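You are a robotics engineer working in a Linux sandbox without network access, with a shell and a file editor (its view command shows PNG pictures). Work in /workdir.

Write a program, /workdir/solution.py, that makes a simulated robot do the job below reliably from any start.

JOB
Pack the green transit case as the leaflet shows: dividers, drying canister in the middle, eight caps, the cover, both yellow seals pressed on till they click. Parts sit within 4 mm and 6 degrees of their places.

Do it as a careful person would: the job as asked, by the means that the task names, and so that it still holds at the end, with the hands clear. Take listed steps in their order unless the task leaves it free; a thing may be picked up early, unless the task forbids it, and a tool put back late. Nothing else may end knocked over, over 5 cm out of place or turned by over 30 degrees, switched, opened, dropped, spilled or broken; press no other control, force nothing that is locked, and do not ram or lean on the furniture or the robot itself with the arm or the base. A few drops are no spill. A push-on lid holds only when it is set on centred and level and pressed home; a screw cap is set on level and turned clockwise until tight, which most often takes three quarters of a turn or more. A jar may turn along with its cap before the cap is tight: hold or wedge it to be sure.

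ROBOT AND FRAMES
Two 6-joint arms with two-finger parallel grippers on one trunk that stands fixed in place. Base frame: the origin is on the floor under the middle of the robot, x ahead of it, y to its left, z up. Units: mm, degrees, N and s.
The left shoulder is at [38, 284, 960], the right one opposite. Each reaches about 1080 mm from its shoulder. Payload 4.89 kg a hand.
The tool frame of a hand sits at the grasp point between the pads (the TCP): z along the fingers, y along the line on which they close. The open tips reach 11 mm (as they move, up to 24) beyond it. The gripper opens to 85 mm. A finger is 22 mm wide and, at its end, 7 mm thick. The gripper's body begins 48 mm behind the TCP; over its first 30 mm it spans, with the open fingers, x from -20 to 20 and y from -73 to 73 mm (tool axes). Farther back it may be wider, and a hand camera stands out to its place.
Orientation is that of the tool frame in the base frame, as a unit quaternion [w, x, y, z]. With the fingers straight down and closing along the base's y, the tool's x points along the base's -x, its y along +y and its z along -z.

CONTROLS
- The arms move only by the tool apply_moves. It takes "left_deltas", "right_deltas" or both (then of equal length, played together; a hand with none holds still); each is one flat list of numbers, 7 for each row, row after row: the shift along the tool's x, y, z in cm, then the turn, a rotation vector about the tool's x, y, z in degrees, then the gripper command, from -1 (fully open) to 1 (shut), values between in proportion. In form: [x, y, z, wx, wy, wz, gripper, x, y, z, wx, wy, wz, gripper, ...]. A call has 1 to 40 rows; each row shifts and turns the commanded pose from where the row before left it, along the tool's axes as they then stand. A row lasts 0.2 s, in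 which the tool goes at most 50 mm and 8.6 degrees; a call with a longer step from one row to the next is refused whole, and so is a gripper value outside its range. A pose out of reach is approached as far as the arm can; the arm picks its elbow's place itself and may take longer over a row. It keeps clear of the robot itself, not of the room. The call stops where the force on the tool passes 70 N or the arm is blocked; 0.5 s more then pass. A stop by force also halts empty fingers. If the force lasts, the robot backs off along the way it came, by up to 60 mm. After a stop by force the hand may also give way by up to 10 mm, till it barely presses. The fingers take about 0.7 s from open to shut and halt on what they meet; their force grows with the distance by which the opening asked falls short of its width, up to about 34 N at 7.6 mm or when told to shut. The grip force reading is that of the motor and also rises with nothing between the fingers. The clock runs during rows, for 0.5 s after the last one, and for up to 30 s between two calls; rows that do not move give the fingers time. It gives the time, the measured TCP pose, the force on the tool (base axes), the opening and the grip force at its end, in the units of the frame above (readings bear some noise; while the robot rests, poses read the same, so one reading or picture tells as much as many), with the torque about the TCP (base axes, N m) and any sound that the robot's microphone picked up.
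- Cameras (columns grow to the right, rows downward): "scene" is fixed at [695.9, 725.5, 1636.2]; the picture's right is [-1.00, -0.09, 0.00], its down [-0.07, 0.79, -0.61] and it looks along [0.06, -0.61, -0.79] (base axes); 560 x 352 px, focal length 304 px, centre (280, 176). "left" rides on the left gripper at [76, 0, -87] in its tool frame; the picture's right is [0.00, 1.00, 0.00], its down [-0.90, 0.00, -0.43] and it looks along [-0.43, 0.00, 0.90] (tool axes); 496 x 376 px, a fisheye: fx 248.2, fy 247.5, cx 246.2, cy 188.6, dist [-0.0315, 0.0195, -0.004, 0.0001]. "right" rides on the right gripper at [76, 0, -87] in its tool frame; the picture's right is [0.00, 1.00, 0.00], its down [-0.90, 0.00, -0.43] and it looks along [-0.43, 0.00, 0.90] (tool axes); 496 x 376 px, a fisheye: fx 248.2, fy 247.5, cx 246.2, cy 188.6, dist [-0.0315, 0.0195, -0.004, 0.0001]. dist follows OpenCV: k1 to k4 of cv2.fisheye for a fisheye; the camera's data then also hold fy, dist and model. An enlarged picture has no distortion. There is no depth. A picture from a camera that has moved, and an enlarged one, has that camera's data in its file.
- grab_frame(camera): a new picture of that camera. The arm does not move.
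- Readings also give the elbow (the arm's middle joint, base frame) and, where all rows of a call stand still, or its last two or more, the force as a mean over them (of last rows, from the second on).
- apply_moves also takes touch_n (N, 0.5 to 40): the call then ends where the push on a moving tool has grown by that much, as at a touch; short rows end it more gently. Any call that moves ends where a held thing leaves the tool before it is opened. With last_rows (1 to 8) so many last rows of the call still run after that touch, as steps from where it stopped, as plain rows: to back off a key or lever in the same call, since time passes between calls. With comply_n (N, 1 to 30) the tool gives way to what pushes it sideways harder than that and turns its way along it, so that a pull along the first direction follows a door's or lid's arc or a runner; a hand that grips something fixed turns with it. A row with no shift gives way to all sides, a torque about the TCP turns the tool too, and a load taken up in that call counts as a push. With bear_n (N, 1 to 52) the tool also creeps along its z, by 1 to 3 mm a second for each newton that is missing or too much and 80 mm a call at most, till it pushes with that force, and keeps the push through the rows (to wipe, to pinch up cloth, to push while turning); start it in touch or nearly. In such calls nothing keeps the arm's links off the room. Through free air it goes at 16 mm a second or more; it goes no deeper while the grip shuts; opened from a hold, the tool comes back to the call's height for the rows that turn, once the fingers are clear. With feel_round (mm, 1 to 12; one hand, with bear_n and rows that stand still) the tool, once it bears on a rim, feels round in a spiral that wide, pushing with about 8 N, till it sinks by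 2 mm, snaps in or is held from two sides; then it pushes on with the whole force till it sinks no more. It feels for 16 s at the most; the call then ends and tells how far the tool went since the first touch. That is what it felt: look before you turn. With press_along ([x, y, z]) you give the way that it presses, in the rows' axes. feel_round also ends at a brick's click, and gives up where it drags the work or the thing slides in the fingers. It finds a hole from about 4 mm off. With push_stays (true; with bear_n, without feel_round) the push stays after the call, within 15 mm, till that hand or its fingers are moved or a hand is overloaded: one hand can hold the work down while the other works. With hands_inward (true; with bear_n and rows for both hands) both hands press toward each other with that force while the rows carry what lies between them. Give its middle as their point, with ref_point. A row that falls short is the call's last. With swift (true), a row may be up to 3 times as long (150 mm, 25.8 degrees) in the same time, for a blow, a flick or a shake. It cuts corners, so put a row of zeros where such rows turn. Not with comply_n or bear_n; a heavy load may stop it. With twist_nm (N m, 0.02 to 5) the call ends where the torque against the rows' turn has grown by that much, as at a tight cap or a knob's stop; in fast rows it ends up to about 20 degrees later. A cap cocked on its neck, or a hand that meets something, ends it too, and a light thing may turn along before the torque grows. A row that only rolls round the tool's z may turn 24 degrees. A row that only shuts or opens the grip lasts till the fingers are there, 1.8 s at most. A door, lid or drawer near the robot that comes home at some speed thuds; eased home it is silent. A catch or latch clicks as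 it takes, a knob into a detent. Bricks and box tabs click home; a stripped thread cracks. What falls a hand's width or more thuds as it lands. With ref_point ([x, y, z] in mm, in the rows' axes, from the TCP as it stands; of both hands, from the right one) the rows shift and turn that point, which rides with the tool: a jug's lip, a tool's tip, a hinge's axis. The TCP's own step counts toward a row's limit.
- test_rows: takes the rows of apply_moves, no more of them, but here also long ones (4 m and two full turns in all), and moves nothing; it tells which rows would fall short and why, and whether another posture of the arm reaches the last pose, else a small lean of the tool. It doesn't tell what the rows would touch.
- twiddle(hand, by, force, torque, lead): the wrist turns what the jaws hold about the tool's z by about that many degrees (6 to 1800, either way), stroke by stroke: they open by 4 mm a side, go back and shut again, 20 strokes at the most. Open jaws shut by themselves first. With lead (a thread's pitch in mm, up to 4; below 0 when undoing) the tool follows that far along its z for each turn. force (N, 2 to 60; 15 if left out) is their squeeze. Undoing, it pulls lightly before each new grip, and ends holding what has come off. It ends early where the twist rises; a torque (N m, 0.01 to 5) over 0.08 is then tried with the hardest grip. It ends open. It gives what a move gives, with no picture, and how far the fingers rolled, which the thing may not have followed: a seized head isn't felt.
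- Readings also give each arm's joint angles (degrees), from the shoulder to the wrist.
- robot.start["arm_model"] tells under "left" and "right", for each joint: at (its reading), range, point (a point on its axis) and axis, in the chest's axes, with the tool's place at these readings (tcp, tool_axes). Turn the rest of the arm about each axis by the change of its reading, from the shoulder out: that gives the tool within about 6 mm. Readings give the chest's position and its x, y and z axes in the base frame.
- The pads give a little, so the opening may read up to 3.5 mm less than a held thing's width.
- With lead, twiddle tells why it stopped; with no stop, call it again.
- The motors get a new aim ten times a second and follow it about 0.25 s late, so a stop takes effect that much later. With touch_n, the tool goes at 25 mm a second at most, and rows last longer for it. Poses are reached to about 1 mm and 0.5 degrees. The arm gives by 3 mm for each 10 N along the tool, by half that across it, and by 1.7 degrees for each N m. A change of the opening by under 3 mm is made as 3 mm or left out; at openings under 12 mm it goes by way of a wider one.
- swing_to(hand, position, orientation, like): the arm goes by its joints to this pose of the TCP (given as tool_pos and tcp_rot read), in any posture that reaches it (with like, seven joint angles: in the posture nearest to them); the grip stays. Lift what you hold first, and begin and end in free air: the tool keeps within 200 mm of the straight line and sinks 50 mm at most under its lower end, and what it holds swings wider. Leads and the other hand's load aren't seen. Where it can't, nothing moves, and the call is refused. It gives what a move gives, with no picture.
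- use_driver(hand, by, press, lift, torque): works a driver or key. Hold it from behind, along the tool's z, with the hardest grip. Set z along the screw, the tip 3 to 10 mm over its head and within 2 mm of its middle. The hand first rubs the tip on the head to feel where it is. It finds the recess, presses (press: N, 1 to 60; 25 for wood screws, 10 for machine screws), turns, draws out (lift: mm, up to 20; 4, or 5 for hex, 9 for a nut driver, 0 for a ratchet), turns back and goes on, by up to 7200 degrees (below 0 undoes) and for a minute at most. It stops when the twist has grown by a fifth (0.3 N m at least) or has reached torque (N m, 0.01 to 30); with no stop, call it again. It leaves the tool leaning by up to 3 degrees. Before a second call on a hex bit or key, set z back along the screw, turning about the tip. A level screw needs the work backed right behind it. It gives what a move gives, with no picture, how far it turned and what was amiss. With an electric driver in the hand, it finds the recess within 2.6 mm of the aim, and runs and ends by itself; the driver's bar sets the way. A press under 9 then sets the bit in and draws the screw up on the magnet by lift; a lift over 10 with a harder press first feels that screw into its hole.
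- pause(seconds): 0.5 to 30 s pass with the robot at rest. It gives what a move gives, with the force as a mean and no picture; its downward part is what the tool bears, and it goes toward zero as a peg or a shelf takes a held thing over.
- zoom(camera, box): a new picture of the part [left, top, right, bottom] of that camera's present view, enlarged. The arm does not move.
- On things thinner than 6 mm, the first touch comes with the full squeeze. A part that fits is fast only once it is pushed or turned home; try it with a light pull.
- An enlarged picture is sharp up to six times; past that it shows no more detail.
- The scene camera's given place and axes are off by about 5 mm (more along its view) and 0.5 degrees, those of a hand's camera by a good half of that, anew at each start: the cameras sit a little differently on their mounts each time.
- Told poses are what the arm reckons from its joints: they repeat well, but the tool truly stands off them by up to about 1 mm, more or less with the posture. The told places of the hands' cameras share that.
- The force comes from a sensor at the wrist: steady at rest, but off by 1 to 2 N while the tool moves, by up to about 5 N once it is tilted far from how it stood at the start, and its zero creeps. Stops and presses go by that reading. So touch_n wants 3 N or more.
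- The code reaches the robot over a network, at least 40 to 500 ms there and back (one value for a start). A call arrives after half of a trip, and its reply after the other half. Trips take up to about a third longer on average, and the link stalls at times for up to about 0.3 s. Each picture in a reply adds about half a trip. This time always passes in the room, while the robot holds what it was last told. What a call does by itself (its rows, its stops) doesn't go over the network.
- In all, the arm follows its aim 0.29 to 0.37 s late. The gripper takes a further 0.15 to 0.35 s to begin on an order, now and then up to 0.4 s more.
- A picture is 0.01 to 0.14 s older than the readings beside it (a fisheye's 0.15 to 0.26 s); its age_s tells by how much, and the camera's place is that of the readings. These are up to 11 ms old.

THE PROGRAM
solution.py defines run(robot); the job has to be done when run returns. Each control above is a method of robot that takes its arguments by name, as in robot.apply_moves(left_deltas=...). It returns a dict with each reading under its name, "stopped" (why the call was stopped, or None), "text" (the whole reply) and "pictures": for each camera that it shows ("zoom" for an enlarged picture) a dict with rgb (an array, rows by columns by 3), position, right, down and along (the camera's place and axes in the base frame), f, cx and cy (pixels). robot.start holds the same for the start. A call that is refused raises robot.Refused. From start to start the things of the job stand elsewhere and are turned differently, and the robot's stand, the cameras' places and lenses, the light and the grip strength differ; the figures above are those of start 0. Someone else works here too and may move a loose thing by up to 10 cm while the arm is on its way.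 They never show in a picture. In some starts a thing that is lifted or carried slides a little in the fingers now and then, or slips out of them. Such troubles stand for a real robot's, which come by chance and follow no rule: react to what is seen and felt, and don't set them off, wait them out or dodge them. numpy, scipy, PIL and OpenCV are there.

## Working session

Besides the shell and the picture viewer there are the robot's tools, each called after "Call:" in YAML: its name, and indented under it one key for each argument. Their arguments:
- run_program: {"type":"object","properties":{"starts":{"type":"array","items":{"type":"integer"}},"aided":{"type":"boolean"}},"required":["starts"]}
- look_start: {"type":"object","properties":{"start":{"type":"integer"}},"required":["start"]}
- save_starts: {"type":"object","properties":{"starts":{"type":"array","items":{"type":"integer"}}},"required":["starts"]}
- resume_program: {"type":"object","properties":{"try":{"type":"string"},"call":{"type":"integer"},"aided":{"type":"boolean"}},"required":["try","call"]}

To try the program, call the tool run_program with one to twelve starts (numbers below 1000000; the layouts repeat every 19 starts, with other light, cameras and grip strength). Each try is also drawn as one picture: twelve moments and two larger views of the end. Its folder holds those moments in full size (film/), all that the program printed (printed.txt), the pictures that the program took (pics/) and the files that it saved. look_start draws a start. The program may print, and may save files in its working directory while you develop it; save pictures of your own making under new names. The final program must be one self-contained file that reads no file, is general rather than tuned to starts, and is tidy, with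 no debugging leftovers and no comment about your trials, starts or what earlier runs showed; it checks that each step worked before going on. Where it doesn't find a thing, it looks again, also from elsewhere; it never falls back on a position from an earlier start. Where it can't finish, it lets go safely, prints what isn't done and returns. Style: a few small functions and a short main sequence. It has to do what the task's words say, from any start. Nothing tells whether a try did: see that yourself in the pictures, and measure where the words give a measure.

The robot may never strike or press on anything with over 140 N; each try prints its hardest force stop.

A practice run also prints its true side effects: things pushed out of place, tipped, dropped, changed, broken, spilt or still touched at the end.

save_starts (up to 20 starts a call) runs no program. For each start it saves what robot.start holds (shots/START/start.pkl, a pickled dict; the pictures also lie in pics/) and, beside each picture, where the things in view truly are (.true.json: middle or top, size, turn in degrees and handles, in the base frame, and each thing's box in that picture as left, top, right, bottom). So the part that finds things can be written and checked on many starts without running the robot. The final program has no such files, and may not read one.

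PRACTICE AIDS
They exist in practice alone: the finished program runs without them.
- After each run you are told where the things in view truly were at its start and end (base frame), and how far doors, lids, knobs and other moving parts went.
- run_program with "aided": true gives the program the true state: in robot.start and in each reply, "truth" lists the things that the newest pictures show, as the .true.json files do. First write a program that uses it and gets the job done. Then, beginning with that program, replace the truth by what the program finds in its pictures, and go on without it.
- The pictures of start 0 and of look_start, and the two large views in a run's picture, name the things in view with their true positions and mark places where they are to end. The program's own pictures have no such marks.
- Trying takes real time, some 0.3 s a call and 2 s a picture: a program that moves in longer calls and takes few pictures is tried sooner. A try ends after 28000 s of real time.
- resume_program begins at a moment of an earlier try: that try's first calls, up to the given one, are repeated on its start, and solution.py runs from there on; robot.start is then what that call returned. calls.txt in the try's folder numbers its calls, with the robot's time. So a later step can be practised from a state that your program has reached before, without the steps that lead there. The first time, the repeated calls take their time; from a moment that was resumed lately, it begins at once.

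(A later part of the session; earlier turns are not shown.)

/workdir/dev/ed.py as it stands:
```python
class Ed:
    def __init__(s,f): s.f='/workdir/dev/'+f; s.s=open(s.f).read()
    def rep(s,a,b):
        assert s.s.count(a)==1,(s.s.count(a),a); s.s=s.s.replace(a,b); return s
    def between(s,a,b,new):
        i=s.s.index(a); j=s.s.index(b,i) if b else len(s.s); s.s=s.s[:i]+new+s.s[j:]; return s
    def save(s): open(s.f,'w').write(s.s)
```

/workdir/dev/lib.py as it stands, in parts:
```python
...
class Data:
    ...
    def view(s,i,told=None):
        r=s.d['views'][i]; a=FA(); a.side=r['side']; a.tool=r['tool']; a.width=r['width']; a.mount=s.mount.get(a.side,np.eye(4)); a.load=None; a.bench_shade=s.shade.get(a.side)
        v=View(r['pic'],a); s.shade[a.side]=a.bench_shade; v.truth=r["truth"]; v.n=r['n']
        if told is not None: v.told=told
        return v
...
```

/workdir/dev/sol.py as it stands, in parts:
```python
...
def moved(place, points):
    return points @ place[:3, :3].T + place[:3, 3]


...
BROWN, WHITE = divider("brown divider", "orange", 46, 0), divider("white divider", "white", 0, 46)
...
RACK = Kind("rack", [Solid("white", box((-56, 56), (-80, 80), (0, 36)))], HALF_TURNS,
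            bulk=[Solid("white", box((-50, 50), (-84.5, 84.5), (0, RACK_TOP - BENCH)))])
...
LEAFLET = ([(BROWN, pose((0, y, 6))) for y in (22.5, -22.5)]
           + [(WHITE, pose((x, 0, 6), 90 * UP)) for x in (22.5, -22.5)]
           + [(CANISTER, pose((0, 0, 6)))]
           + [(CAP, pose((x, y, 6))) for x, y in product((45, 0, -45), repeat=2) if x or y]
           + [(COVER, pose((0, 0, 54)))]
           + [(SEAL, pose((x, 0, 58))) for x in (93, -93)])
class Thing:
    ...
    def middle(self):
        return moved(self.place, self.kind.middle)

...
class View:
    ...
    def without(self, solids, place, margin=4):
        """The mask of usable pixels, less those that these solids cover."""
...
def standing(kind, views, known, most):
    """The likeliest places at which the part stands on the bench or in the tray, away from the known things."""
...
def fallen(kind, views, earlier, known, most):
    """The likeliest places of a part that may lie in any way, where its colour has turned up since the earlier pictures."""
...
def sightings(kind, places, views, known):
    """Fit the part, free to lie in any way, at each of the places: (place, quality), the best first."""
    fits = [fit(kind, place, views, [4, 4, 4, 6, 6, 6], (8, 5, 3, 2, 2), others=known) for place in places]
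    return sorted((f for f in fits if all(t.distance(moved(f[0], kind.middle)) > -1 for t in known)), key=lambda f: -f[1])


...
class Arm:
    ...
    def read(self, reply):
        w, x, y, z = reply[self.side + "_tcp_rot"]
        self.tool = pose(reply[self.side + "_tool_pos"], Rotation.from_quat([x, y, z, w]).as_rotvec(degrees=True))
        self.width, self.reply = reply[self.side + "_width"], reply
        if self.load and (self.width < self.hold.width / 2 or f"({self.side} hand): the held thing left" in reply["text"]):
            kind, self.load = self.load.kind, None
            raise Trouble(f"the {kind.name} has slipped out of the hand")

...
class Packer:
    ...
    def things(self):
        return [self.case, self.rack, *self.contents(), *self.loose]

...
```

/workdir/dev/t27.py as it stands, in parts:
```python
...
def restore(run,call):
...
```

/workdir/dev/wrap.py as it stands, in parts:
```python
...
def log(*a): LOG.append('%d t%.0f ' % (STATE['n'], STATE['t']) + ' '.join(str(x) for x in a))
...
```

View /workdir/dev/a.png

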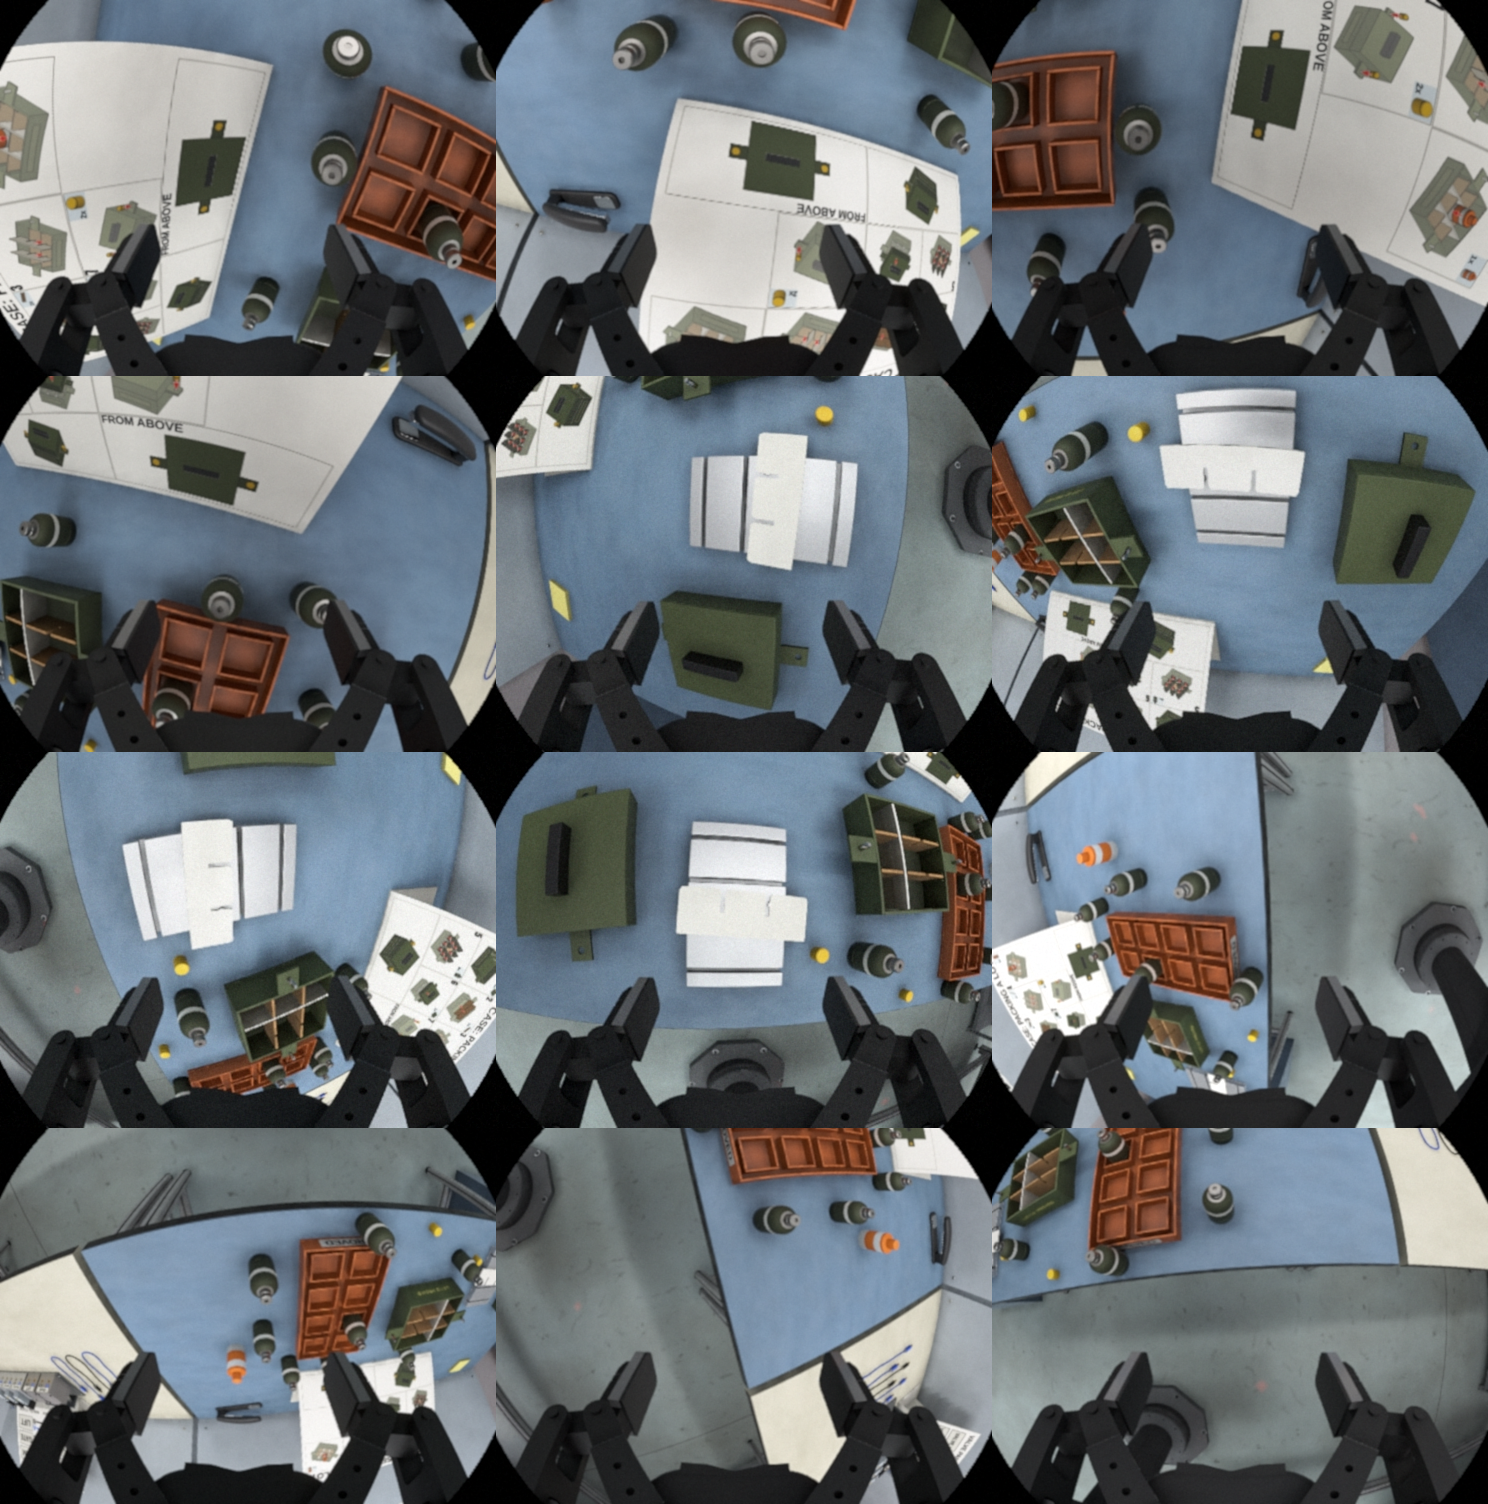

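```bash
cd /workdir/dev; for f in t27 t28 t29 t30 t37; do echo "## $f"; cat $f.py; done; grep -l "SEARCH .* divider" ../runs/0*/log.txt | while read f; do echo $f; grep "SEARCH" $f | grep -A1 divider | cut -c1-170; done | head -120
```

```text
## t27
exec(open('/workdir/dev/t20.py').read().split("if __name__")[0])
import re
def restore(run,call):
    D,P=packer(run); K={k.name:k for k in NAME}
    P.case=Thing(CASE,[f for f in D.fits if f['kind']=='CASE' and len(f['views'])==7][-1]['end'])
    P.rack=Thing(RACK,max([f for f in D.fits if f['kind']=='FULL_RACK'],key=lambda f:f['q'])['end'])
    for l in open(f'/workdir/runs/{run}/log.txt'):
        m=re.match(r'%d t\d+  stock (.*?) \[(.*?)\]'%call,l)
        if m:
            v=np.array(m[2].split(),float); P.loose.append(Thing(K[m[1]],pose(v[:3],Rotation.from_euler('xyz',v[3:],degrees=True).as_rotvec(degrees=True))))
    return D,P
def tilt(h): return round(np.degrees(np.arctan2(h.tool[0,2],-h.tool[2,2])))
def why(arm,tool,opening,things):
    points, margins = moved(tool, hand_points(opening)), 3 + 0.1 * (TIP - hand_points(opening)[:, 2])
    r={'bench':((points[:, 2] - BENCH + 1.5) / margins).min()}
    for i,t in enumerate(things): r['%s%d'%(t.kind.name,i)]=(t.distance(points)/margins).min()
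    k=min(r,key=r.get)
    return 'down %.2f spare %.0f roll %.0f %s %.2f'%(tool[2,2],min(arm.spare(tool), arm.spare(raised(tool, 70))),arm.roll(tool),k,r[k])
if __name__=='__main__':
    D,P=restore(sys.argv[1],int(sys.argv[2])); th=P.loose.pop(); arm=P.arms[int(sys.argv[3])]
    for th in [th]+[Thing(th.kind,s) for s in P.stopovers(th.kind)][1:]:
      print(show(th.place))
      for h in th.kind.holds:
        p=min((th.place@pose(turn=a*UP) for a in th.kind.turns),key=lambda p:(p@h.tool)[2,2])
        if (p@h.tool)[2,2]<-0.45: print(tilt(h),h.width,why(arm,p@h.tool,h.width+22,P.things()),'best',easiest(arm,th,h,22,P.things(),P.views)[0])
## t28
exec(open('/workdir/dev/t27.py').read().split("if __name__=='__main__':\n    D,P=restore")[0])
for a in sys.argv[1:]:
    run,call=a.split(','); D,P=restore(run,int(call)); th=P.loose[-1]; seat=P.case.place@[s for k,s in LEAFLET if k is th.kind][0]
    for n in range(4):
        t=time.time(); w,last=P.route(th,seat)
        print(a,show(th.place).round(),w.arm and (w.arm.side,tilt(w.hold),w.hold.width,round(w.cost,1),show(w.goal).round()),last,'t%.0f'%(time.time()-t))
        if last: break
        P.loose.remove(th); th=Thing(th.kind,w.goal); P.loose.append(th)
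## t29
exec(open('/workdir/dev/lib.py').read())
D=Data(sys.argv[1]); first=int(sys.argv[2]); c=np.array(eval(sys.argv[3]),float); n=int(sys.argv[4]); ims=[]
for pt in (False,True):
  for i in range(first,first+n):
    v=D.view(i); p=v.pixels(c).round().astype(int); h=int(sys.argv[5]); s=240//(2*h)+1; o=p-h
    ims.append(cv2.warpAffine(paint(v) if pt else v.lens['rgb'],np.array([[s,0,-o[0]*s],[0,s,-o[1]*s]],float),(2*h*s,2*h*s),flags=cv2.INTER_CUBIC))
save(ims,n)
## t30
exec(open('/workdir/dev/lib.py').read())
# all close looks at seals in the given runs
ims=[]
for run in sys.argv[1:]:
    D=Data(run); seen=set()
    for k,f in enumerate(D.fits):
        ids=tuple(i for i,_,_ in f['views'])
        if f['kind']=='SEAL' and len(ids)==4 and ids not in seen:
            seen.add(ids); c=moved(f['end'],SEAL.middle)
            tr=[t for t in D.d['views'][ids[0]]['truth'] if t['name']=='yellow seal']
            print(run,ids,c,[(t['centre'],t['yaw'],t['tilt']) for t in tr])
            for i in ids:
                v=D.view(i); p=v.pixels(c).round().astype(int); h=16; s=5; o=p-h
                ims.append(cv2.warpAffine(v.lens['rgb'],np.array([[s,0,-o[0]*s],[0,s,-o[1]*s]],float),(2*h*s,2*h*s),flags=cv2.INTER_CUBIC))
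save(ims,8)
## t37
exec(open('/workdir/dev/t27.py').read().split("if __name__=='__main__':\n    D,P=restore")[0])
Arm.shove=lambda s,t,e: print('   shove',s.side,show(t),e[:3,3]-t[:3,3]); Arm.park=lambda s:None
for arg in sys.argv[1:]:
    run,call=arg.split(','); D,P=restore(run,int(call)); th=P.loose.pop(); print(arg,show(th.place))
    w=P.edge_plan(th)
    if w.arm: print('   ',w.cost,w.arm.side,show(w.source@w.hold.tool))
    else: P.make_room(th)
../runs/010_start15/log.txt
90 t252 SEARCH brown divider truth [([916.0, -26.0, 792.0], -75.0, 22), ([872.0, -37.0, 769.0], -75.0, 0)]
../runs/015_start0/log.txt
58 t160 SEARCH brown divider truth [([658.0, 175.0, 767.0], -90.0, 0), ([702.0, 168.0, 767.0], -90.0, 0)]
67 t202 SEARCH found [ 843.6 -240.9  774.5  -95.9    0.7  -89.7]err [ 164.5 -408.8    5.2] yaw -90.0 tilt 0
../runs/015_start2/log.txt
58 t172 SEARCH brown divider truth [([706.0, 125.0, 767.0], -90.0, 4), ([732.0, 128.0, 757.0], -90.0, 90)]
67 t216 SEARCH found [754.9 129.  757.2  90.5   0.6 -89.3]err [-0.1  0.8 -0. ] yaw -90.0 tilt 90
../runs/015_start5/log.txt
58 t159 SEARCH brown divider truth [([707.0, 125.0, 767.0], -90.0, 0), ([774.0, 124.0, 757.0], -90.0, 90)]
67 t202 SEARCH found [749.9 123.1 756.3  86.7  -0.6  90.3]err [-1.2 -0.8  0.6] yaw -90.0 tilt 90
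../runs/015_start9/log.txt
58 t159 SEARCH brown divider truth [([658.0, 125.0, 767.0], -90.0, 0), ([696.0, 133.0, 779.0], -90.0, 0)]
67 t201 SEARCH found [ 860.6 -289.1  776.8  -99.3    0.5  -90.1]err [ 187.3 -422.1   -5.9] yaw -90.0 tilt 0
../runs/018_start42/log.txt
122 t311 SEARCH white divider truth [([863.0, 179.0, 757.0], -90.0, 90), ([892.0, -24.0, 769.0], 2.0, 0)]
131 t360 SEARCH found [838.9 178.7 758.6 -92.    0.2 -89.6]err [-1.1 -0.1  0.8] yaw -90.0 tilt 90
145 t387 SEARCH white divider truth [([863.0, 179.0, 757.0], -90.0, 90), ([892.0, -24.0, 769.0], 2.0, 0)]
154 t435 SEARCH found [838.9 178.5 758.1 -91.1   0.2 -89.7]err [-1.2 -0.4  0.7] yaw -90.0 tilt 90
168 t462 SEARCH white divider truth [([863.0, 179.0, 757.0], -90.0, 90), ([892.0, -24.0, 769.0], 2.0, 0)]
177 t516 SEARCH found [839.  178.6 757.8 -90.5   0.3 -89.7]err [-1.  -0.3  0.6] yaw -90.0 tilt 90
191 t544 SEARCH white divider truth [([863.0, 179.0, 757.0], -90.0, 90), ([892.0, -24.0, 769.0], 2.0, 0)]
200 t589 SEARCH found [839.  178.6 758.2 -91.3   0.5 -89.6]err [-1.  -0.3  0.6] yaw -90.0 tilt 90
214 t616 SEARCH white divider truth [([863.0, 179.0, 757.0], -90.0, 90), ([892.0, -24.0, 769.0], 2.0, 0)]
232 t688 SEARCH found [839.  178.6 758.1 -91.2   0.5 -89.6]err [-1.  -0.2  0.6] yaw -90.0 tilt 90
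../runs/019_start2/log.txt
58 t178 SEARCH brown divider truth [([708.0, 125.0, 767.0], -90.0, 0), ([752.0, 132.0, 767.0], -90.0, 0)]
67 t223 SEARCH found [751.9 132.7 743.7   0.1   0.  -90.1]err [-0.1  0.7 -0.3] yaw -90.0 tilt 0
110 t324 SEARCH brown divider truth [([681.0, 122.0, 753.0], -90.0, 120), ([835.0, -98.0, 769.0], 88.0, 0)]
119 t367 SEARCH found [ 700.7  122.3  764.7 -121.4   -1.    90.3]err [ 0.   0.4 -0.3] yaw -90.0 tilt 120
138 t422 SEARCH brown divider truth [([681.0, 124.0, 752.0], -90.0, 119), ([835.0, -98.0, 769.0], 88.0, 0)]
147 t466 SEARCH found [700.4 124.7 763.8 120.3   0.7 -89.7]err [-0.5  0.7  0.2] yaw -90.0 tilt 119
166 t521 SEARCH brown divider truth [([681.0, 122.0, 752.0], -90.0, 119), ([835.0, -98.0, 769.0], 88.0, 0)]
175 t568 SEARCH found [700.3 122.4 763.7 120.3   0.6 -89.8]err [-0.5  0.4  0.1] yaw -90.0 tilt 119
194 t624 SEARCH brown divider truth [([680.0, 120.0, 752.0], -90.0, 119), ([835.0, -98.0, 769.0], 88.0, 0)]
203 t669 SEARCH found [700.2 120.1 763.3 119.6   0.6 -89.8]err [ 0.2  0.1 -0.1] yaw -90.0 tilt 119
222 t724 SEARCH brown divider truth [([680.0, 117.0, 752.0], -90.0, 118), ([835.0, -98.0, 769.0], 88.0, 0)]
231 t768 SEARCH found [700.2 117.4 763.3 119.    0.8 -89.7]err [0.1 0.5 0.1] yaw -90.0 tilt 118
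../runs/019_start4/log.txt
58 t179 SEARCH brown divider truth [([757.0, 175.0, 767.0], -90.0, 0), ([802.0, 179.0, 767.0], -90.0, 0)]
67 t225 SEARCH found [802.6 178.8 744.    0.3   0.3 -89.8]err [ 0.5 -0.3 -0. ] yaw -90.0 tilt 0
118 t341 SEARCH brown divider truth [([748.0, 166.0, 757.0], -88.0, 90), ([870.0, -49.0, 769.0], -88.0, 0)]
127 t386 SEARCH found [771.  167.2 757.  -86.5  -0.7  92.7]err [0.  0.1 1.5] yaw -88.0 tilt 90
150 t439 SEARCH brown divider truth [([747.0, 166.0, 757.0], -88.0, 90), ([870.0, -49.0, 769.0], -88.0, 0)]
159 t485 SEARCH found [770.2 167.  757.2  86.2   0.7 -88.2]err [0.3 0.3 1.7] yaw -88.0 tilt 90
../runs/019_start5/log.txt
58 t166 SEARCH brown divider truth [([707.0, 125.0, 767.0], -90.0, 0), ([773.0, 122.0, 757.0], -90.0, 90)]
67 t208 SEARCH found [749.1 121.7 757.6 -89.2   0.5 -89.4]err [-0.9 -0.1  0.9] yaw -90.0 tilt 90
105 t306 SEARCH brown divider truth [([827.0, -87.0, 769.0], 97.0, 0), ([774.0, 97.0, 757.0], -90.0, 90)]
114 t349 SEARCH found [749.7  96.4 756.9  87.9  -0.8  90.7]err [-1.4 -0.3  0.8] yaw -90.0 tilt 90
133 t398 SEARCH brown divider truth [([827.0, -87.0, 769.0], 97.0, 0), ([773.0, 97.0, 757.0], -90.0, 90)]
142 t440 SEARCH found [749.6  96.6 757.1  88.8  -0.4  90.5]err [-0.4 -0.2  0.5] yaw -90.0 tilt 90
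161 t489 SEARCH brown divider truth [([827.0, -87.0, 769.0], 97.0, 0), ([773.0, 97.0, 757.0], -90.0, 90)]
170 t530 SEARCH found [749.5  96.3 757.3  88.9  -0.6  90.8]err [-0.5 -0.3  0.8] yaw -90.0 tilt 90
189 t580 SEARCH brown divider truth [([827.0, -87.0, 769.0], 97.0, 0), ([745.0, 97.0, 757.0], -88.0, 90)]
198 t621 SEARCH found [722.3  96.  757.3  90.4   0.3  92.3]err [ 0.3 -0.   0.2] yaw -88.0 tilt 90
217 t672 SEARCH brown divider truth [([827.0, -87.0, 769.0], 97.0, 0), ([747.0, 72.0, 757.0], -88.0, 90)]
226 t715 SEARCH found [724.1  71.  755.9 -89.4  13.2 -87.6]err [ 0.1 -0.1 -0.8] yaw -88.0 tilt 90
../runs/020_start2/log.txt
58 t176 SEARCH brown divider truth [([708.0, 125.0, 767.0], -90.0, 0), ([759.0, 123.0, 779.0], -91.0, 0)]
67 t226 SEARCH found [758.8 123.6 755.9   0.1   0.2 -91.2]err [-0.3  0.5 -0.1] yaw -91.0 tilt 0
110 t328 SEARCH brown divider truth [([679.0, 118.0, 752.0], -90.0, 117), ([834.0, -98.0, 769.0], -92.0, 0)]
119 t376 SEARCH found [699.1 118.8 762.8 118.8   0.5 -89.8]err [-0.1  0.8 -0.3] yaw -90.0 tilt 117
139 t430 SEARCH brown divider truth [([666.0, 43.0, 741.0], -91.0, 90), ([834.0, -98.0, 769.0], -92.0, 0)]
148 t485 SEARCH found [689.4  43.3 741.   86.7   1.2 -90.2]err [0.4 0.4 1.3] yaw -91.0 tilt 90
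180 t574 SEARCH brown divider truth [([666.0, 43.0, 741.0], -91.0, 90), ([834.0, -98.0, 769.0], -92.0, 0)]
189 t623 SEARCH found [688.9  43.3 741.3  86.    1.4 -90.7]err [-0.   0.6  1.9] yaw -91.0 tilt 90
221 t712 SEARCH brown divider truth [([665.0, 43.0, 741.0], -92.0, 90), ([834.0, -98.0, 769.0], -92.0, 0)]
230 t766 SEARCH found [688.5  43.3 740.7  86.2   1.  -91.3]err [0.5 0.8 1.2] yaw -92.0 tilt 90
262 t855 SEARCH brown divider truth [([665.0, 43.0, 741.0], -92.0, 90), ([834.0, -98.0, 769.0], -92.0, 0)]
271 t904 SEARCH found [688.1  43.3 740.9  86.3   1.  -91.7]err [0.2 1.  1.4] yaw -92.0 tilt 90
../runs/020_start4/log.txt
58 t178 SEARCH brown divider truth [([757.0, 175.0, 767.0], -90.0, 0), ([812.0, 182.0, 779.0], -90.0, 0)]
67 t230 SEARCH found [812.3 181.2 755.9  -0.1  -0.2  90.3]err [ 0.2 -0.9 -0.1] yaw -90.0 tilt 0
110 t329 SEARCH brown divider truth [([781.0, 172.0, 757.0], -89.0, 90), ([870.0, -48.0, 769.0], -88.0, 0)]
119 t380 SEARCH found [758.2 171.3 759.3 -93.2   0.6 -88.8]err [ 0.1 -0.2  1. ] yaw -89.0 tilt 90
143 t434 SEARCH brown divider truth [([779.0, 172.0, 757.0], -90.0, 90), ([870.0, -48.0, 769.0], -88.0, 0)]
152 t486 SEARCH found [756.8 171.7 758.2  92.2  -0.3  90.3]err [ 0.8 -0.1  0.3] yaw -90.0 tilt 90
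184 t570 SEARCH brown divider truth [([778.0, 172.0, 757.0], -89.0, 90), ([870.0, -48.0, 769.0], -88.0, 0)]
193 t622 SEARCH found [755.  171.  757.1  89.4  -0.3  91.2]err [-0.  -0.5  0.3] yaw -89.0 tilt 90
248 t754 SEARCH white divider truth [([847.0, 175.0, 767.0], -90.0, 0), ([873.0, 186.0, 779.0], -92.0, 0)]
257 t808 SEARCH found [873.9 185.5 755.3   0.2  -0.4  88.2]err [ 0.9 -0.7 -0.7] yaw -92.0 tilt 0
300 t908 SEARCH white divider truth [([869.0, 181.0, 757.0], -89.0, 90), ([891.0, -25.0, 769.0], 2.0, 0)]
309 t961 SEARCH found [846.9 180.8 758.  -90.9   0.1 -89.3]err [0.9 0.1 0.6] yaw -89.0 tilt 90
../runs/020_start5/log.txt
58 t164 SEARCH brown divider truth [([707.0, 125.0, 767.0], -90.0, 0), ([769.0, 120.0, 757.0], -93.0, 90)]
67 t211 SEARCH found [745.6 121.1 757.8  90.7  -0.2  87.6]err [-0.4  0.2  0.5] yaw -93.0 tilt 90
106 t300 SEARCH brown divider truth [([827.0, -88.0, 769.0], 96.0, 0), ([770.0, 155.0, 757.0], -93.0, 90)]
115 t349 SEARCH found [747.  155.8 757.7  90.9  -0.7  87.4]err [-0.  -0.3  0.3] yaw -93.0 tilt 90
140 t399 SEARCH brown divider truth [([827.0, -88.0, 769.0], 96.0, 0), ([761.0, 160.0, 757.0], -96.0, 90)]
149 t452 SEARCH found [737.7 162.5 757.9 -91.2   0.4 -96.5]err [-0.4 -0.1  0.4] yaw -96.0 tilt 90
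204 t573 SEARCH white divider truth [([800.0, 125.0, 767.0], -90.0, 9), ([850.0, 127.0, 779.0], -89.0, 0)]
213 t624 SEARCH found [849.3 126.7 756.1   0.3   0.1  91.2]err [-0.5 -0.2  0.1] yaw -89.0 tilt 0
264 t732 SEARCH white divider truth [([764.0, 118.0, 757.0], -93.0, 90), ([847.0, -62.0, 769.0], 7.0, 0)]
291 t826 SEARCH failed
305 t852 SEARCH white divider truth [([764.0, 118.0, 757.0], -93.0, 90), ([847.0, -62.0, 769.0], 7.0, 0)]
332 t947 SEARCH failed
346 t973 SEARCH white divider truth [([764.0, 118.0, 757.0], -93.0, 90), ([847.0, -62.0, 769.0], 7.0, 0)]
373 t1065 SEARCH failed
387 t1092 SEARCH white divider truth [([764.0, 118.0, 757.0], -93.0, 90), ([847.0, -62.0, 769.0], 7.0, 0)]
414 t1182 SEARCH failed
428 t1209 SEARCH white divider truth [([764.0, 118.0, 757.0], -93.0, 90), ([847.0, -62.0, 769.0], 7.0, 0)]
455 t1307 SEARCH failed
```

```bash
cd /workdir/dev; cat t20.py | head -30; cat > t39.py <<'E'
exec(open('/workdir/dev/t27.py').read().split("if __name__=='__main__':\n    D,P=restore")[0])
import copy
def case(run,call):
    L=open(f'/workdir/runs/{run}/log.txt').read().split('\n')
    i=[k for k,l in enumerate(L) if l.startswith('%d '%call) and 'SEARCH' in l][0]
    kind=BROWN if 'brown' in L[i] else WHITE
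    truth=eval(L[i].split('truth')[1])
    j=[k for k in range(i,len(L)) if ' stock ' in L[k]][0]; found='found' in L[j-1]
    D,P=restore(run,int(L[j].split()[0]))
    if found: P.loose.pop()
    ids=[k for k,r in enumerate(D.d['views']) if r['n']<=call][-6:]
    P.first_views=[D.view(k) for k in range(6)]; P.views=[D.view(k) for k in ids]
    c=P.case.place[:2,3]; truth=[t for t in truth if np.linalg.norm(t[0][:2]-c)>60]
    truth=[t for t in truth if all(np.linalg.norm(x.middle()-t[0])>6 for x in P.loose)]
    n=4-len([x for x in P.loose if x.kind in (BROWN,WHITE)])-1
    P.packed=LEAFLET[:n]
    return D,P,kind,truth[0]
CASES='015_start2,58 015_start5,58 018_start42,122 018_start42,145 019_start2,110 019_start4,118 019_start5,58 019_start5,105 020_start2,139 020_start4,110 020_start4,248 020_start4,300 020_start5,204 020_start5,264 020_start5,305 020_start5,346'.split()
if __name__=='__main__':
  for a in sys.argv[2:] or CASES:
    run,call=a.split(','); D,P,kind,tr=case(run,int(call)); known=P.things(); out=[]
    for mode in sys.argv[1]:
        views=P.views
        if mode=='m':
            views=[copy.copy(v) for v in views]
            for v in views: v.clear=v.without(RACK.bulk,P.rack.place,1)
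        places=fallen(kind,views,P.first_views,known,5)+standing(kind,views,known[:1]+known[2:],5)
        g=sightings(kind,places,P.views,known)
        out.append(mode+' '+' '.join('%.2f/%d'%(q,np.linalg.norm(moved(p,kind.middle)-tr[0])) for p,q in g[:4]))
    print(a,kind.name,tr,' | '.join(out),flush=True)
E
export OMP_NUM_THREADS=1; (python3 t39.py nm 018_start42,122 018_start42,145 020_start4,248 020_start4,300 & python3 t39.py nm 020_start5,204 020_start5,264 020_start5,305 020_start5,346; wait)
```

```text
exec(open('/workdir/dev/lib.py').read()+open('/workdir/dev/p3.py').read())
class R: pass
def packer(run,first=0):
    D=Data(run); r=R(); r.start=pickle.load(open('/workdir/shots/%d/start.pkl'%(int(run.split('start')[1])%19),'rb'))
    P=Packer(r); P.views=[D.view(i) for i in range(first,first+6)]; return D,P
if __name__=='__main__':
  for run in sys.argv[1:]:
    D,P=packer(run); P.find_case()
    truth={tuple(x['centre']):x for v in P.views for x in v.truth}.values()
    print([(t['name'],t['centre'],t['yaw']) for t in truth if 'rack' in t['name']])
    pl=standing(RACK,P.views,[P.case],8)
    for p,s in zip(pl,likeness(RACK,np.array(pl),P.views)): print(show(p),s)
    save([paint(v) for v in P.views]+[v.lens['rgb'] for v in P.views])
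020_start5,204 white divider ([850.0, 127.0, 779.0], -89.0, 0) n 0.97/2 0.67/106 0.56/575 0.54/595 | m 0.97/2 0.97/7 0.61/543 0.57/582
018_start42,122 white divider ([863.0, 179.0, 757.0], -90.0, 90) n 0.55/13 0.53/443 0.44/75 0.40/72 | m 0.71/5 0.68/8 0.42/31 0.41/31
018_start42,145 white divider ([863.0, 179.0, 757.0], -90.0, 90) n 0.45/339 0.35/341 0.34/73 0.34/309 | m 0.95/2 0.67/9 0.44/33 0.35/37
020_start4,248 white divider ([873.0, 186.0, 779.0], -92.0, 0) n 0.67/45 0.61/19 0.55/21 0.53/83 | m 0.95/2 0.85/11 0.57/18 0.47/43
020_start4,300 white divider ([869.0, 181.0, 757.0], -89.0, 90) n 0.96/2 0.51/76 0.49/116 0.46/42 | m 0.87/4 0.58/9 0.38/30 0.38/45Traceback (most recent call last):
  File "/workdir/dev/t39.py", line 21, in <module>
    run,call=a.split(','); D,P,kind,tr=case(run,int(call)); known=P.things(); out=[]
                                       ~~~~^^^^^^^^^^^^^^^
  File "/workdir/dev/t39.py", line 8, in case
    j=[k for k in range(i,len(L)) if ' stock ' in L[k]][0]; found='found' in L[j-1]
      ~~~~~~~~~~~~~~~~~~~~~~~~~~~~~~~~~~~~~~~~~~~~~~~~~^^^
IndexError: list index out of range
```

```bash
cd /workdir/dev; python3 - <<'E'
from ed import Ed
Ed('t39.py').rep("if ' stock ' in L[k]][0]; found","if ' stock ' in L[k]]; j=j[0] if j else 0; found").save()
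E
grep -c stock ../runs/020_start5/log.txt; grep -n "stock\|SEARCH" ../runs/020_start5/log.txt | tail -8 | cut -c1-150; awk '$1==291 || $1==213' ../runs/020_start5/log.txt | cut -c1-120
```

```text
16
190:305 t852 SEARCH white divider truth [([764.0, 118.0, 757.0], -93.0, 90), ([847.0, -62.0, 769.0], 7.0, 0)]
206:332 t947 SEARCH failed
208:346 t973 SEARCH white divider truth [([764.0, 118.0, 757.0], -93.0, 90), ([847.0, -62.0, 769.0], 7.0, 0)]
224:373 t1065 SEARCH failed
226:387 t1092 SEARCH white divider truth [([764.0, 118.0, 757.0], -93.0, 90), ([847.0, -62.0, 769.0], 7.0, 0)]
242:414 t1182 SEARCH failed
244:428 t1209 SEARCH white divider truth [([764.0, 118.0, 757.0], -93.0, 90), ([847.0, -62.0, 769.0], 7.0, 0)]
260:455 t1307 SEARCH failed
213 t624   fit#193 white divider [76, 77, 78, 79] q0.98 d [ 0.9 -0.7  0.7 -1.  -1.3  0.4] yaw91.2 err [-0.5 -0.2  0.1] y
213 t624   fit#194 white divider [76, 77, 78, 79] q0.98 d [ 2.   0.8 -0.5 -4.6 -1.4  3.4] yaw91.2 err [-0.5 -0.3  0.1] y
213 t624   fit#195 white divider [76, 77, 78, 79] q0.98 d [ 1.7  0.  -0.6 -7.8  1.7 -0. ] yaw91.2 err [-0.5 -0.3  0.1] y
213 t624   fit#196 white divider [76, 77, 78, 79] q0.98 d [ 0.3 -0.  -1.1 -3.6 -0.4  1.1] yaw91.2 err [-0.5 -0.3  0.1] y
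213 t624   fit#197 white divider [76, 77, 78, 79] q0.98 d [ 1.2  0.9 -0.2 -4.9 -0.8  2.9] yaw91.2 err [-0.5 -0.3  0.1] y
213 t624 SEARCH found [849.3 126.7 756.1   0.3   0.1  91.2]err [-0.5 -0.2  0.1] yaw -89.0 tilt 0
213 t624  stock white divider [797.5 124.4 744.    0.    0.  -89.9] err [-2.5 -0.6  0. ] yaw -90.0 tilt 9
213 t624  stock white divider [849.3 126.7 756.1   0.3   0.1  91.2] err [-0.5 -0.2  0.1] yaw -89.0 tilt 0
213 t624 PLAN white divider [849.3 126.7 756.1   0.3   0.1  91.2] left tilt 15 w 3 roll 82 -31 to [845.9 -63.6 746. ] co
291 t826   fit#249 white divider [108, 109, 110, 111] q0.00 d [-0.8 -0.3 -0.  -2.  -3.2  0.9] yaw-90.1 err [-212.  -368.
291 t826   fit#250 white divider [108, 109, 110, 111] q0.05 d [ -1.2   6.   -4.2   1.2   4.  -14.3] yaw-73.9 err [-250.6
291 t826   fit#251 white divider [108, 109, 110, 111] q0.13 d [ -0.4   1.9  -0.5 -16.9  -0.1   0.3] yaw-91.0 err [-243.8
291 t826   fit#252 white divider [108, 109, 110, 111] q0.08 d [-1.  -0.7 -4.5  3.   9.1 -3.9] yaw-9.0 err [-198.1 -356.4
291 t826   fit#253 white divider [108, 109, 110, 111] q0.11 d [ 0.6  4.1 -2.  -0.6 -0.2 -3.2] yaw-86.3 err [-243.5 -329.
291 t826 SEARCH failed
291 t826 TROUBLE no white divider is to be seen
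```

```bash
cd /workdir/dev; export OMP_NUM_THREADS=1; (python3 t39.py nm 020_start5,264 020_start5,305 020_start5,346 020_start5,387 & python3 t39.py nm 015_start2,58 015_start5,58 019_start2,110 019_start4,118 020_start2,139 020_start4,110; wait)
```

```text
015_start2,58 brown divider ([732.0, 128.0, 757.0], -90.0, 90) n 0.98/2 0.77/16 0.74/35 0.71/41 | m 0.97/1 0.81/1 0.65/2 0.34/353
020_start5,264 white divider ([764.0, 118.0, 757.0], -93.0, 90) n 0.59/522 0.56/496 0.53/566 0.45/88 | m 0.97/1 0.95/2 0.56/496 0.54/18
015_start5,58 brown divider ([774.0, 124.0, 757.0], -90.0, 90) n 0.93/2 0.92/4 0.61/30 0.47/46 | m 0.94/2 0.35/352 0.23/15 0.22/361
020_start5,305 white divider ([764.0, 118.0, 757.0], -93.0, 90) n 0.62/48 0.53/496 0.40/362 0.39/44 | m 0.97/2 0.52/494 0.51/19 0.44/510
019_start2,110 brown divider ([681.0, 122.0, 753.0], -90.0, 120) n 0.93/1 0.67/35 0.64/17 0.64/28 | m 0.94/1 0.60/13 0.33/352 0.20/12
020_start5,346 white divider ([764.0, 118.0, 757.0], -93.0, 90) n 0.51/496 0.50/83 0.41/46 0.36/31 | m 0.97/1 0.57/19 0.51/496 0.42/23
019_start4,118 brown divider ([748.0, 166.0, 757.0], -88.0, 90) n 0.96/2 0.91/3 0.90/250 0.81/247 | m 0.96/1 0.40/422 0.39/466 0.19/58
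020_start5,387 white divider ([764.0, 118.0, 757.0], -93.0, 90) n 0.59/524 0.58/535 0.56/496 0.52/562 | m 0.95/2 0.56/496 0.47/587 0.44/37
020_start2,139 brown divider ([666.0, 43.0, 741.0], -91.0, 90) n 0.95/3 0.75/25 0.73/30 0.66/224 | m 0.95/3 0.87/224 0.71/31 0.67/34
020_start4,110 brown divider ([781.0, 172.0, 757.0], -89.0, 90) n 0.95/2 0.86/237 0.72/32 0.71/30 | m 0.96/235 0.91/2 0.71/247 0.36/350
```

```bash
cd /workdir/dev; export OMP_NUM_THREADS=1; python3 - <<'E'
from ed import Ed
Ed('t39.py').rep("if mode=='m':","if mode in 'mf' and kind is WHITE:").rep("+standing(kind,views,known[:1]+known[2:],5)","+(standing(kind,views,known[:1]+known[2:],5) if mode!='f' else [])").save()
E
(python3 t39.py mf 020_start2,58 020_start4,58 020_start4,248 020_start5,204 019_start2,58 019_start4,58 020_start5,264 018_start42,122 020_start4,300 & python3 t39.py mf 015_start2,58 015_start5,58 019_start2,110 019_start4,118 020_start2,139 020_start4,110 015_start9,58; wait)
```

```text
020_start2,58 brown divider ([759.0, 123.0, 779.0], -91.0, 0) m 0.60/20 0.59/5 0.56/17 0.55/19 | f 0.60/20 0.59/5 0.55/19 0.23/453
015_start2,58 brown divider ([732.0, 128.0, 757.0], -90.0, 90) m 0.98/2 0.77/16 0.74/35 0.71/41 | f 0.98/2 0.77/16 0.74/35 0.71/41
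015_start5,58 brown divider ([774.0, 124.0, 757.0], -90.0, 90) m 0.93/2 0.92/4 0.61/30 0.47/46 | f 0.93/2 0.92/4 0.61/30 0.47/46
020_start4,58 brown divider ([812.0, 182.0, 779.0], -90.0, 0) m 0.84/1 0.77/13 0.77/13 0.77/12 | f 0.84/1 0.77/12 0.74/26 0.69/16
019_start2,110 brown divider ([681.0, 122.0, 753.0], -90.0, 120) m 0.93/1 0.67/35 0.64/17 0.64/28 | f 0.93/1 0.67/35 0.64/17 0.64/28
020_start4,248 white divider ([873.0, 186.0, 779.0], -92.0, 0) m 0.95/2 0.85/11 0.57/18 0.47/43 | f 0.95/2 0.85/11 0.57/18 0.27/32
019_start4,118 brown divider ([748.0, 166.0, 757.0], -88.0, 90) m 0.96/2 0.91/3 0.90/250 0.81/247 | f 0.96/2 0.91/3 0.90/250 0.81/247
020_start5,204 white divider ([850.0, 127.0, 779.0], -89.0, 0) m 0.97/2 0.97/7 0.61/543 0.57/582 | f 0.97/2 0.97/7 0.61/543 0.57/582
020_start2,139 brown divider ([666.0, 43.0, 741.0], -91.0, 90) m 0.95/3 0.75/25 0.73/30 0.66/224 | f 0.95/3 0.75/25 0.73/30 0.66/224
019_start2,58 brown divider ([752.0, 132.0, 767.0], -90.0, 0) m 0.35/357 0.32/463 0.18/366 0.16/467 | f 0.32/463 0.16/467 0.16/460 0.13/466
020_start4,110 brown divider ([781.0, 172.0, 757.0], -89.0, 90) m 0.95/2 0.86/237 0.72/32 0.71/30 | f 0.95/2 0.86/237 0.72/32 0.71/30
019_start4,58 brown divider ([802.0, 179.0, 767.0], -90.0, 0) m 0.44/444 0.41/358 0.36/474 0.34/483 | f 0.44/444 0.34/483 0.30/453 0.24/376
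015_start9,58 brown divider ([696.0, 133.0, 779.0], -90.0, 0) m 0.47/471 0.46/423 0.44/439 0.44/453 | f 0.47/471 0.46/423 0.44/439 0.44/453
020_start5,264 white divider ([764.0, 118.0, 757.0], -93.0, 90) m 0.97/1 0.95/2 0.56/496 0.54/18 | f 0.97/1 0.95/2 0.54/18 0.41/28
018_start42,122 white divider ([863.0, 179.0, 757.0], -90.0, 90) m 0.71/5 0.68/8 0.42/31 0.41/31 | f 0.71/5 0.68/8 0.42/31 0.41/31
020_start4,300 white divider ([869.0, 181.0, 757.0], -89.0, 90) m 0.87/4 0.58/9 0.38/30 0.38/45 | f 0.87/4 0.58/9 0.38/30 0.38/45
```

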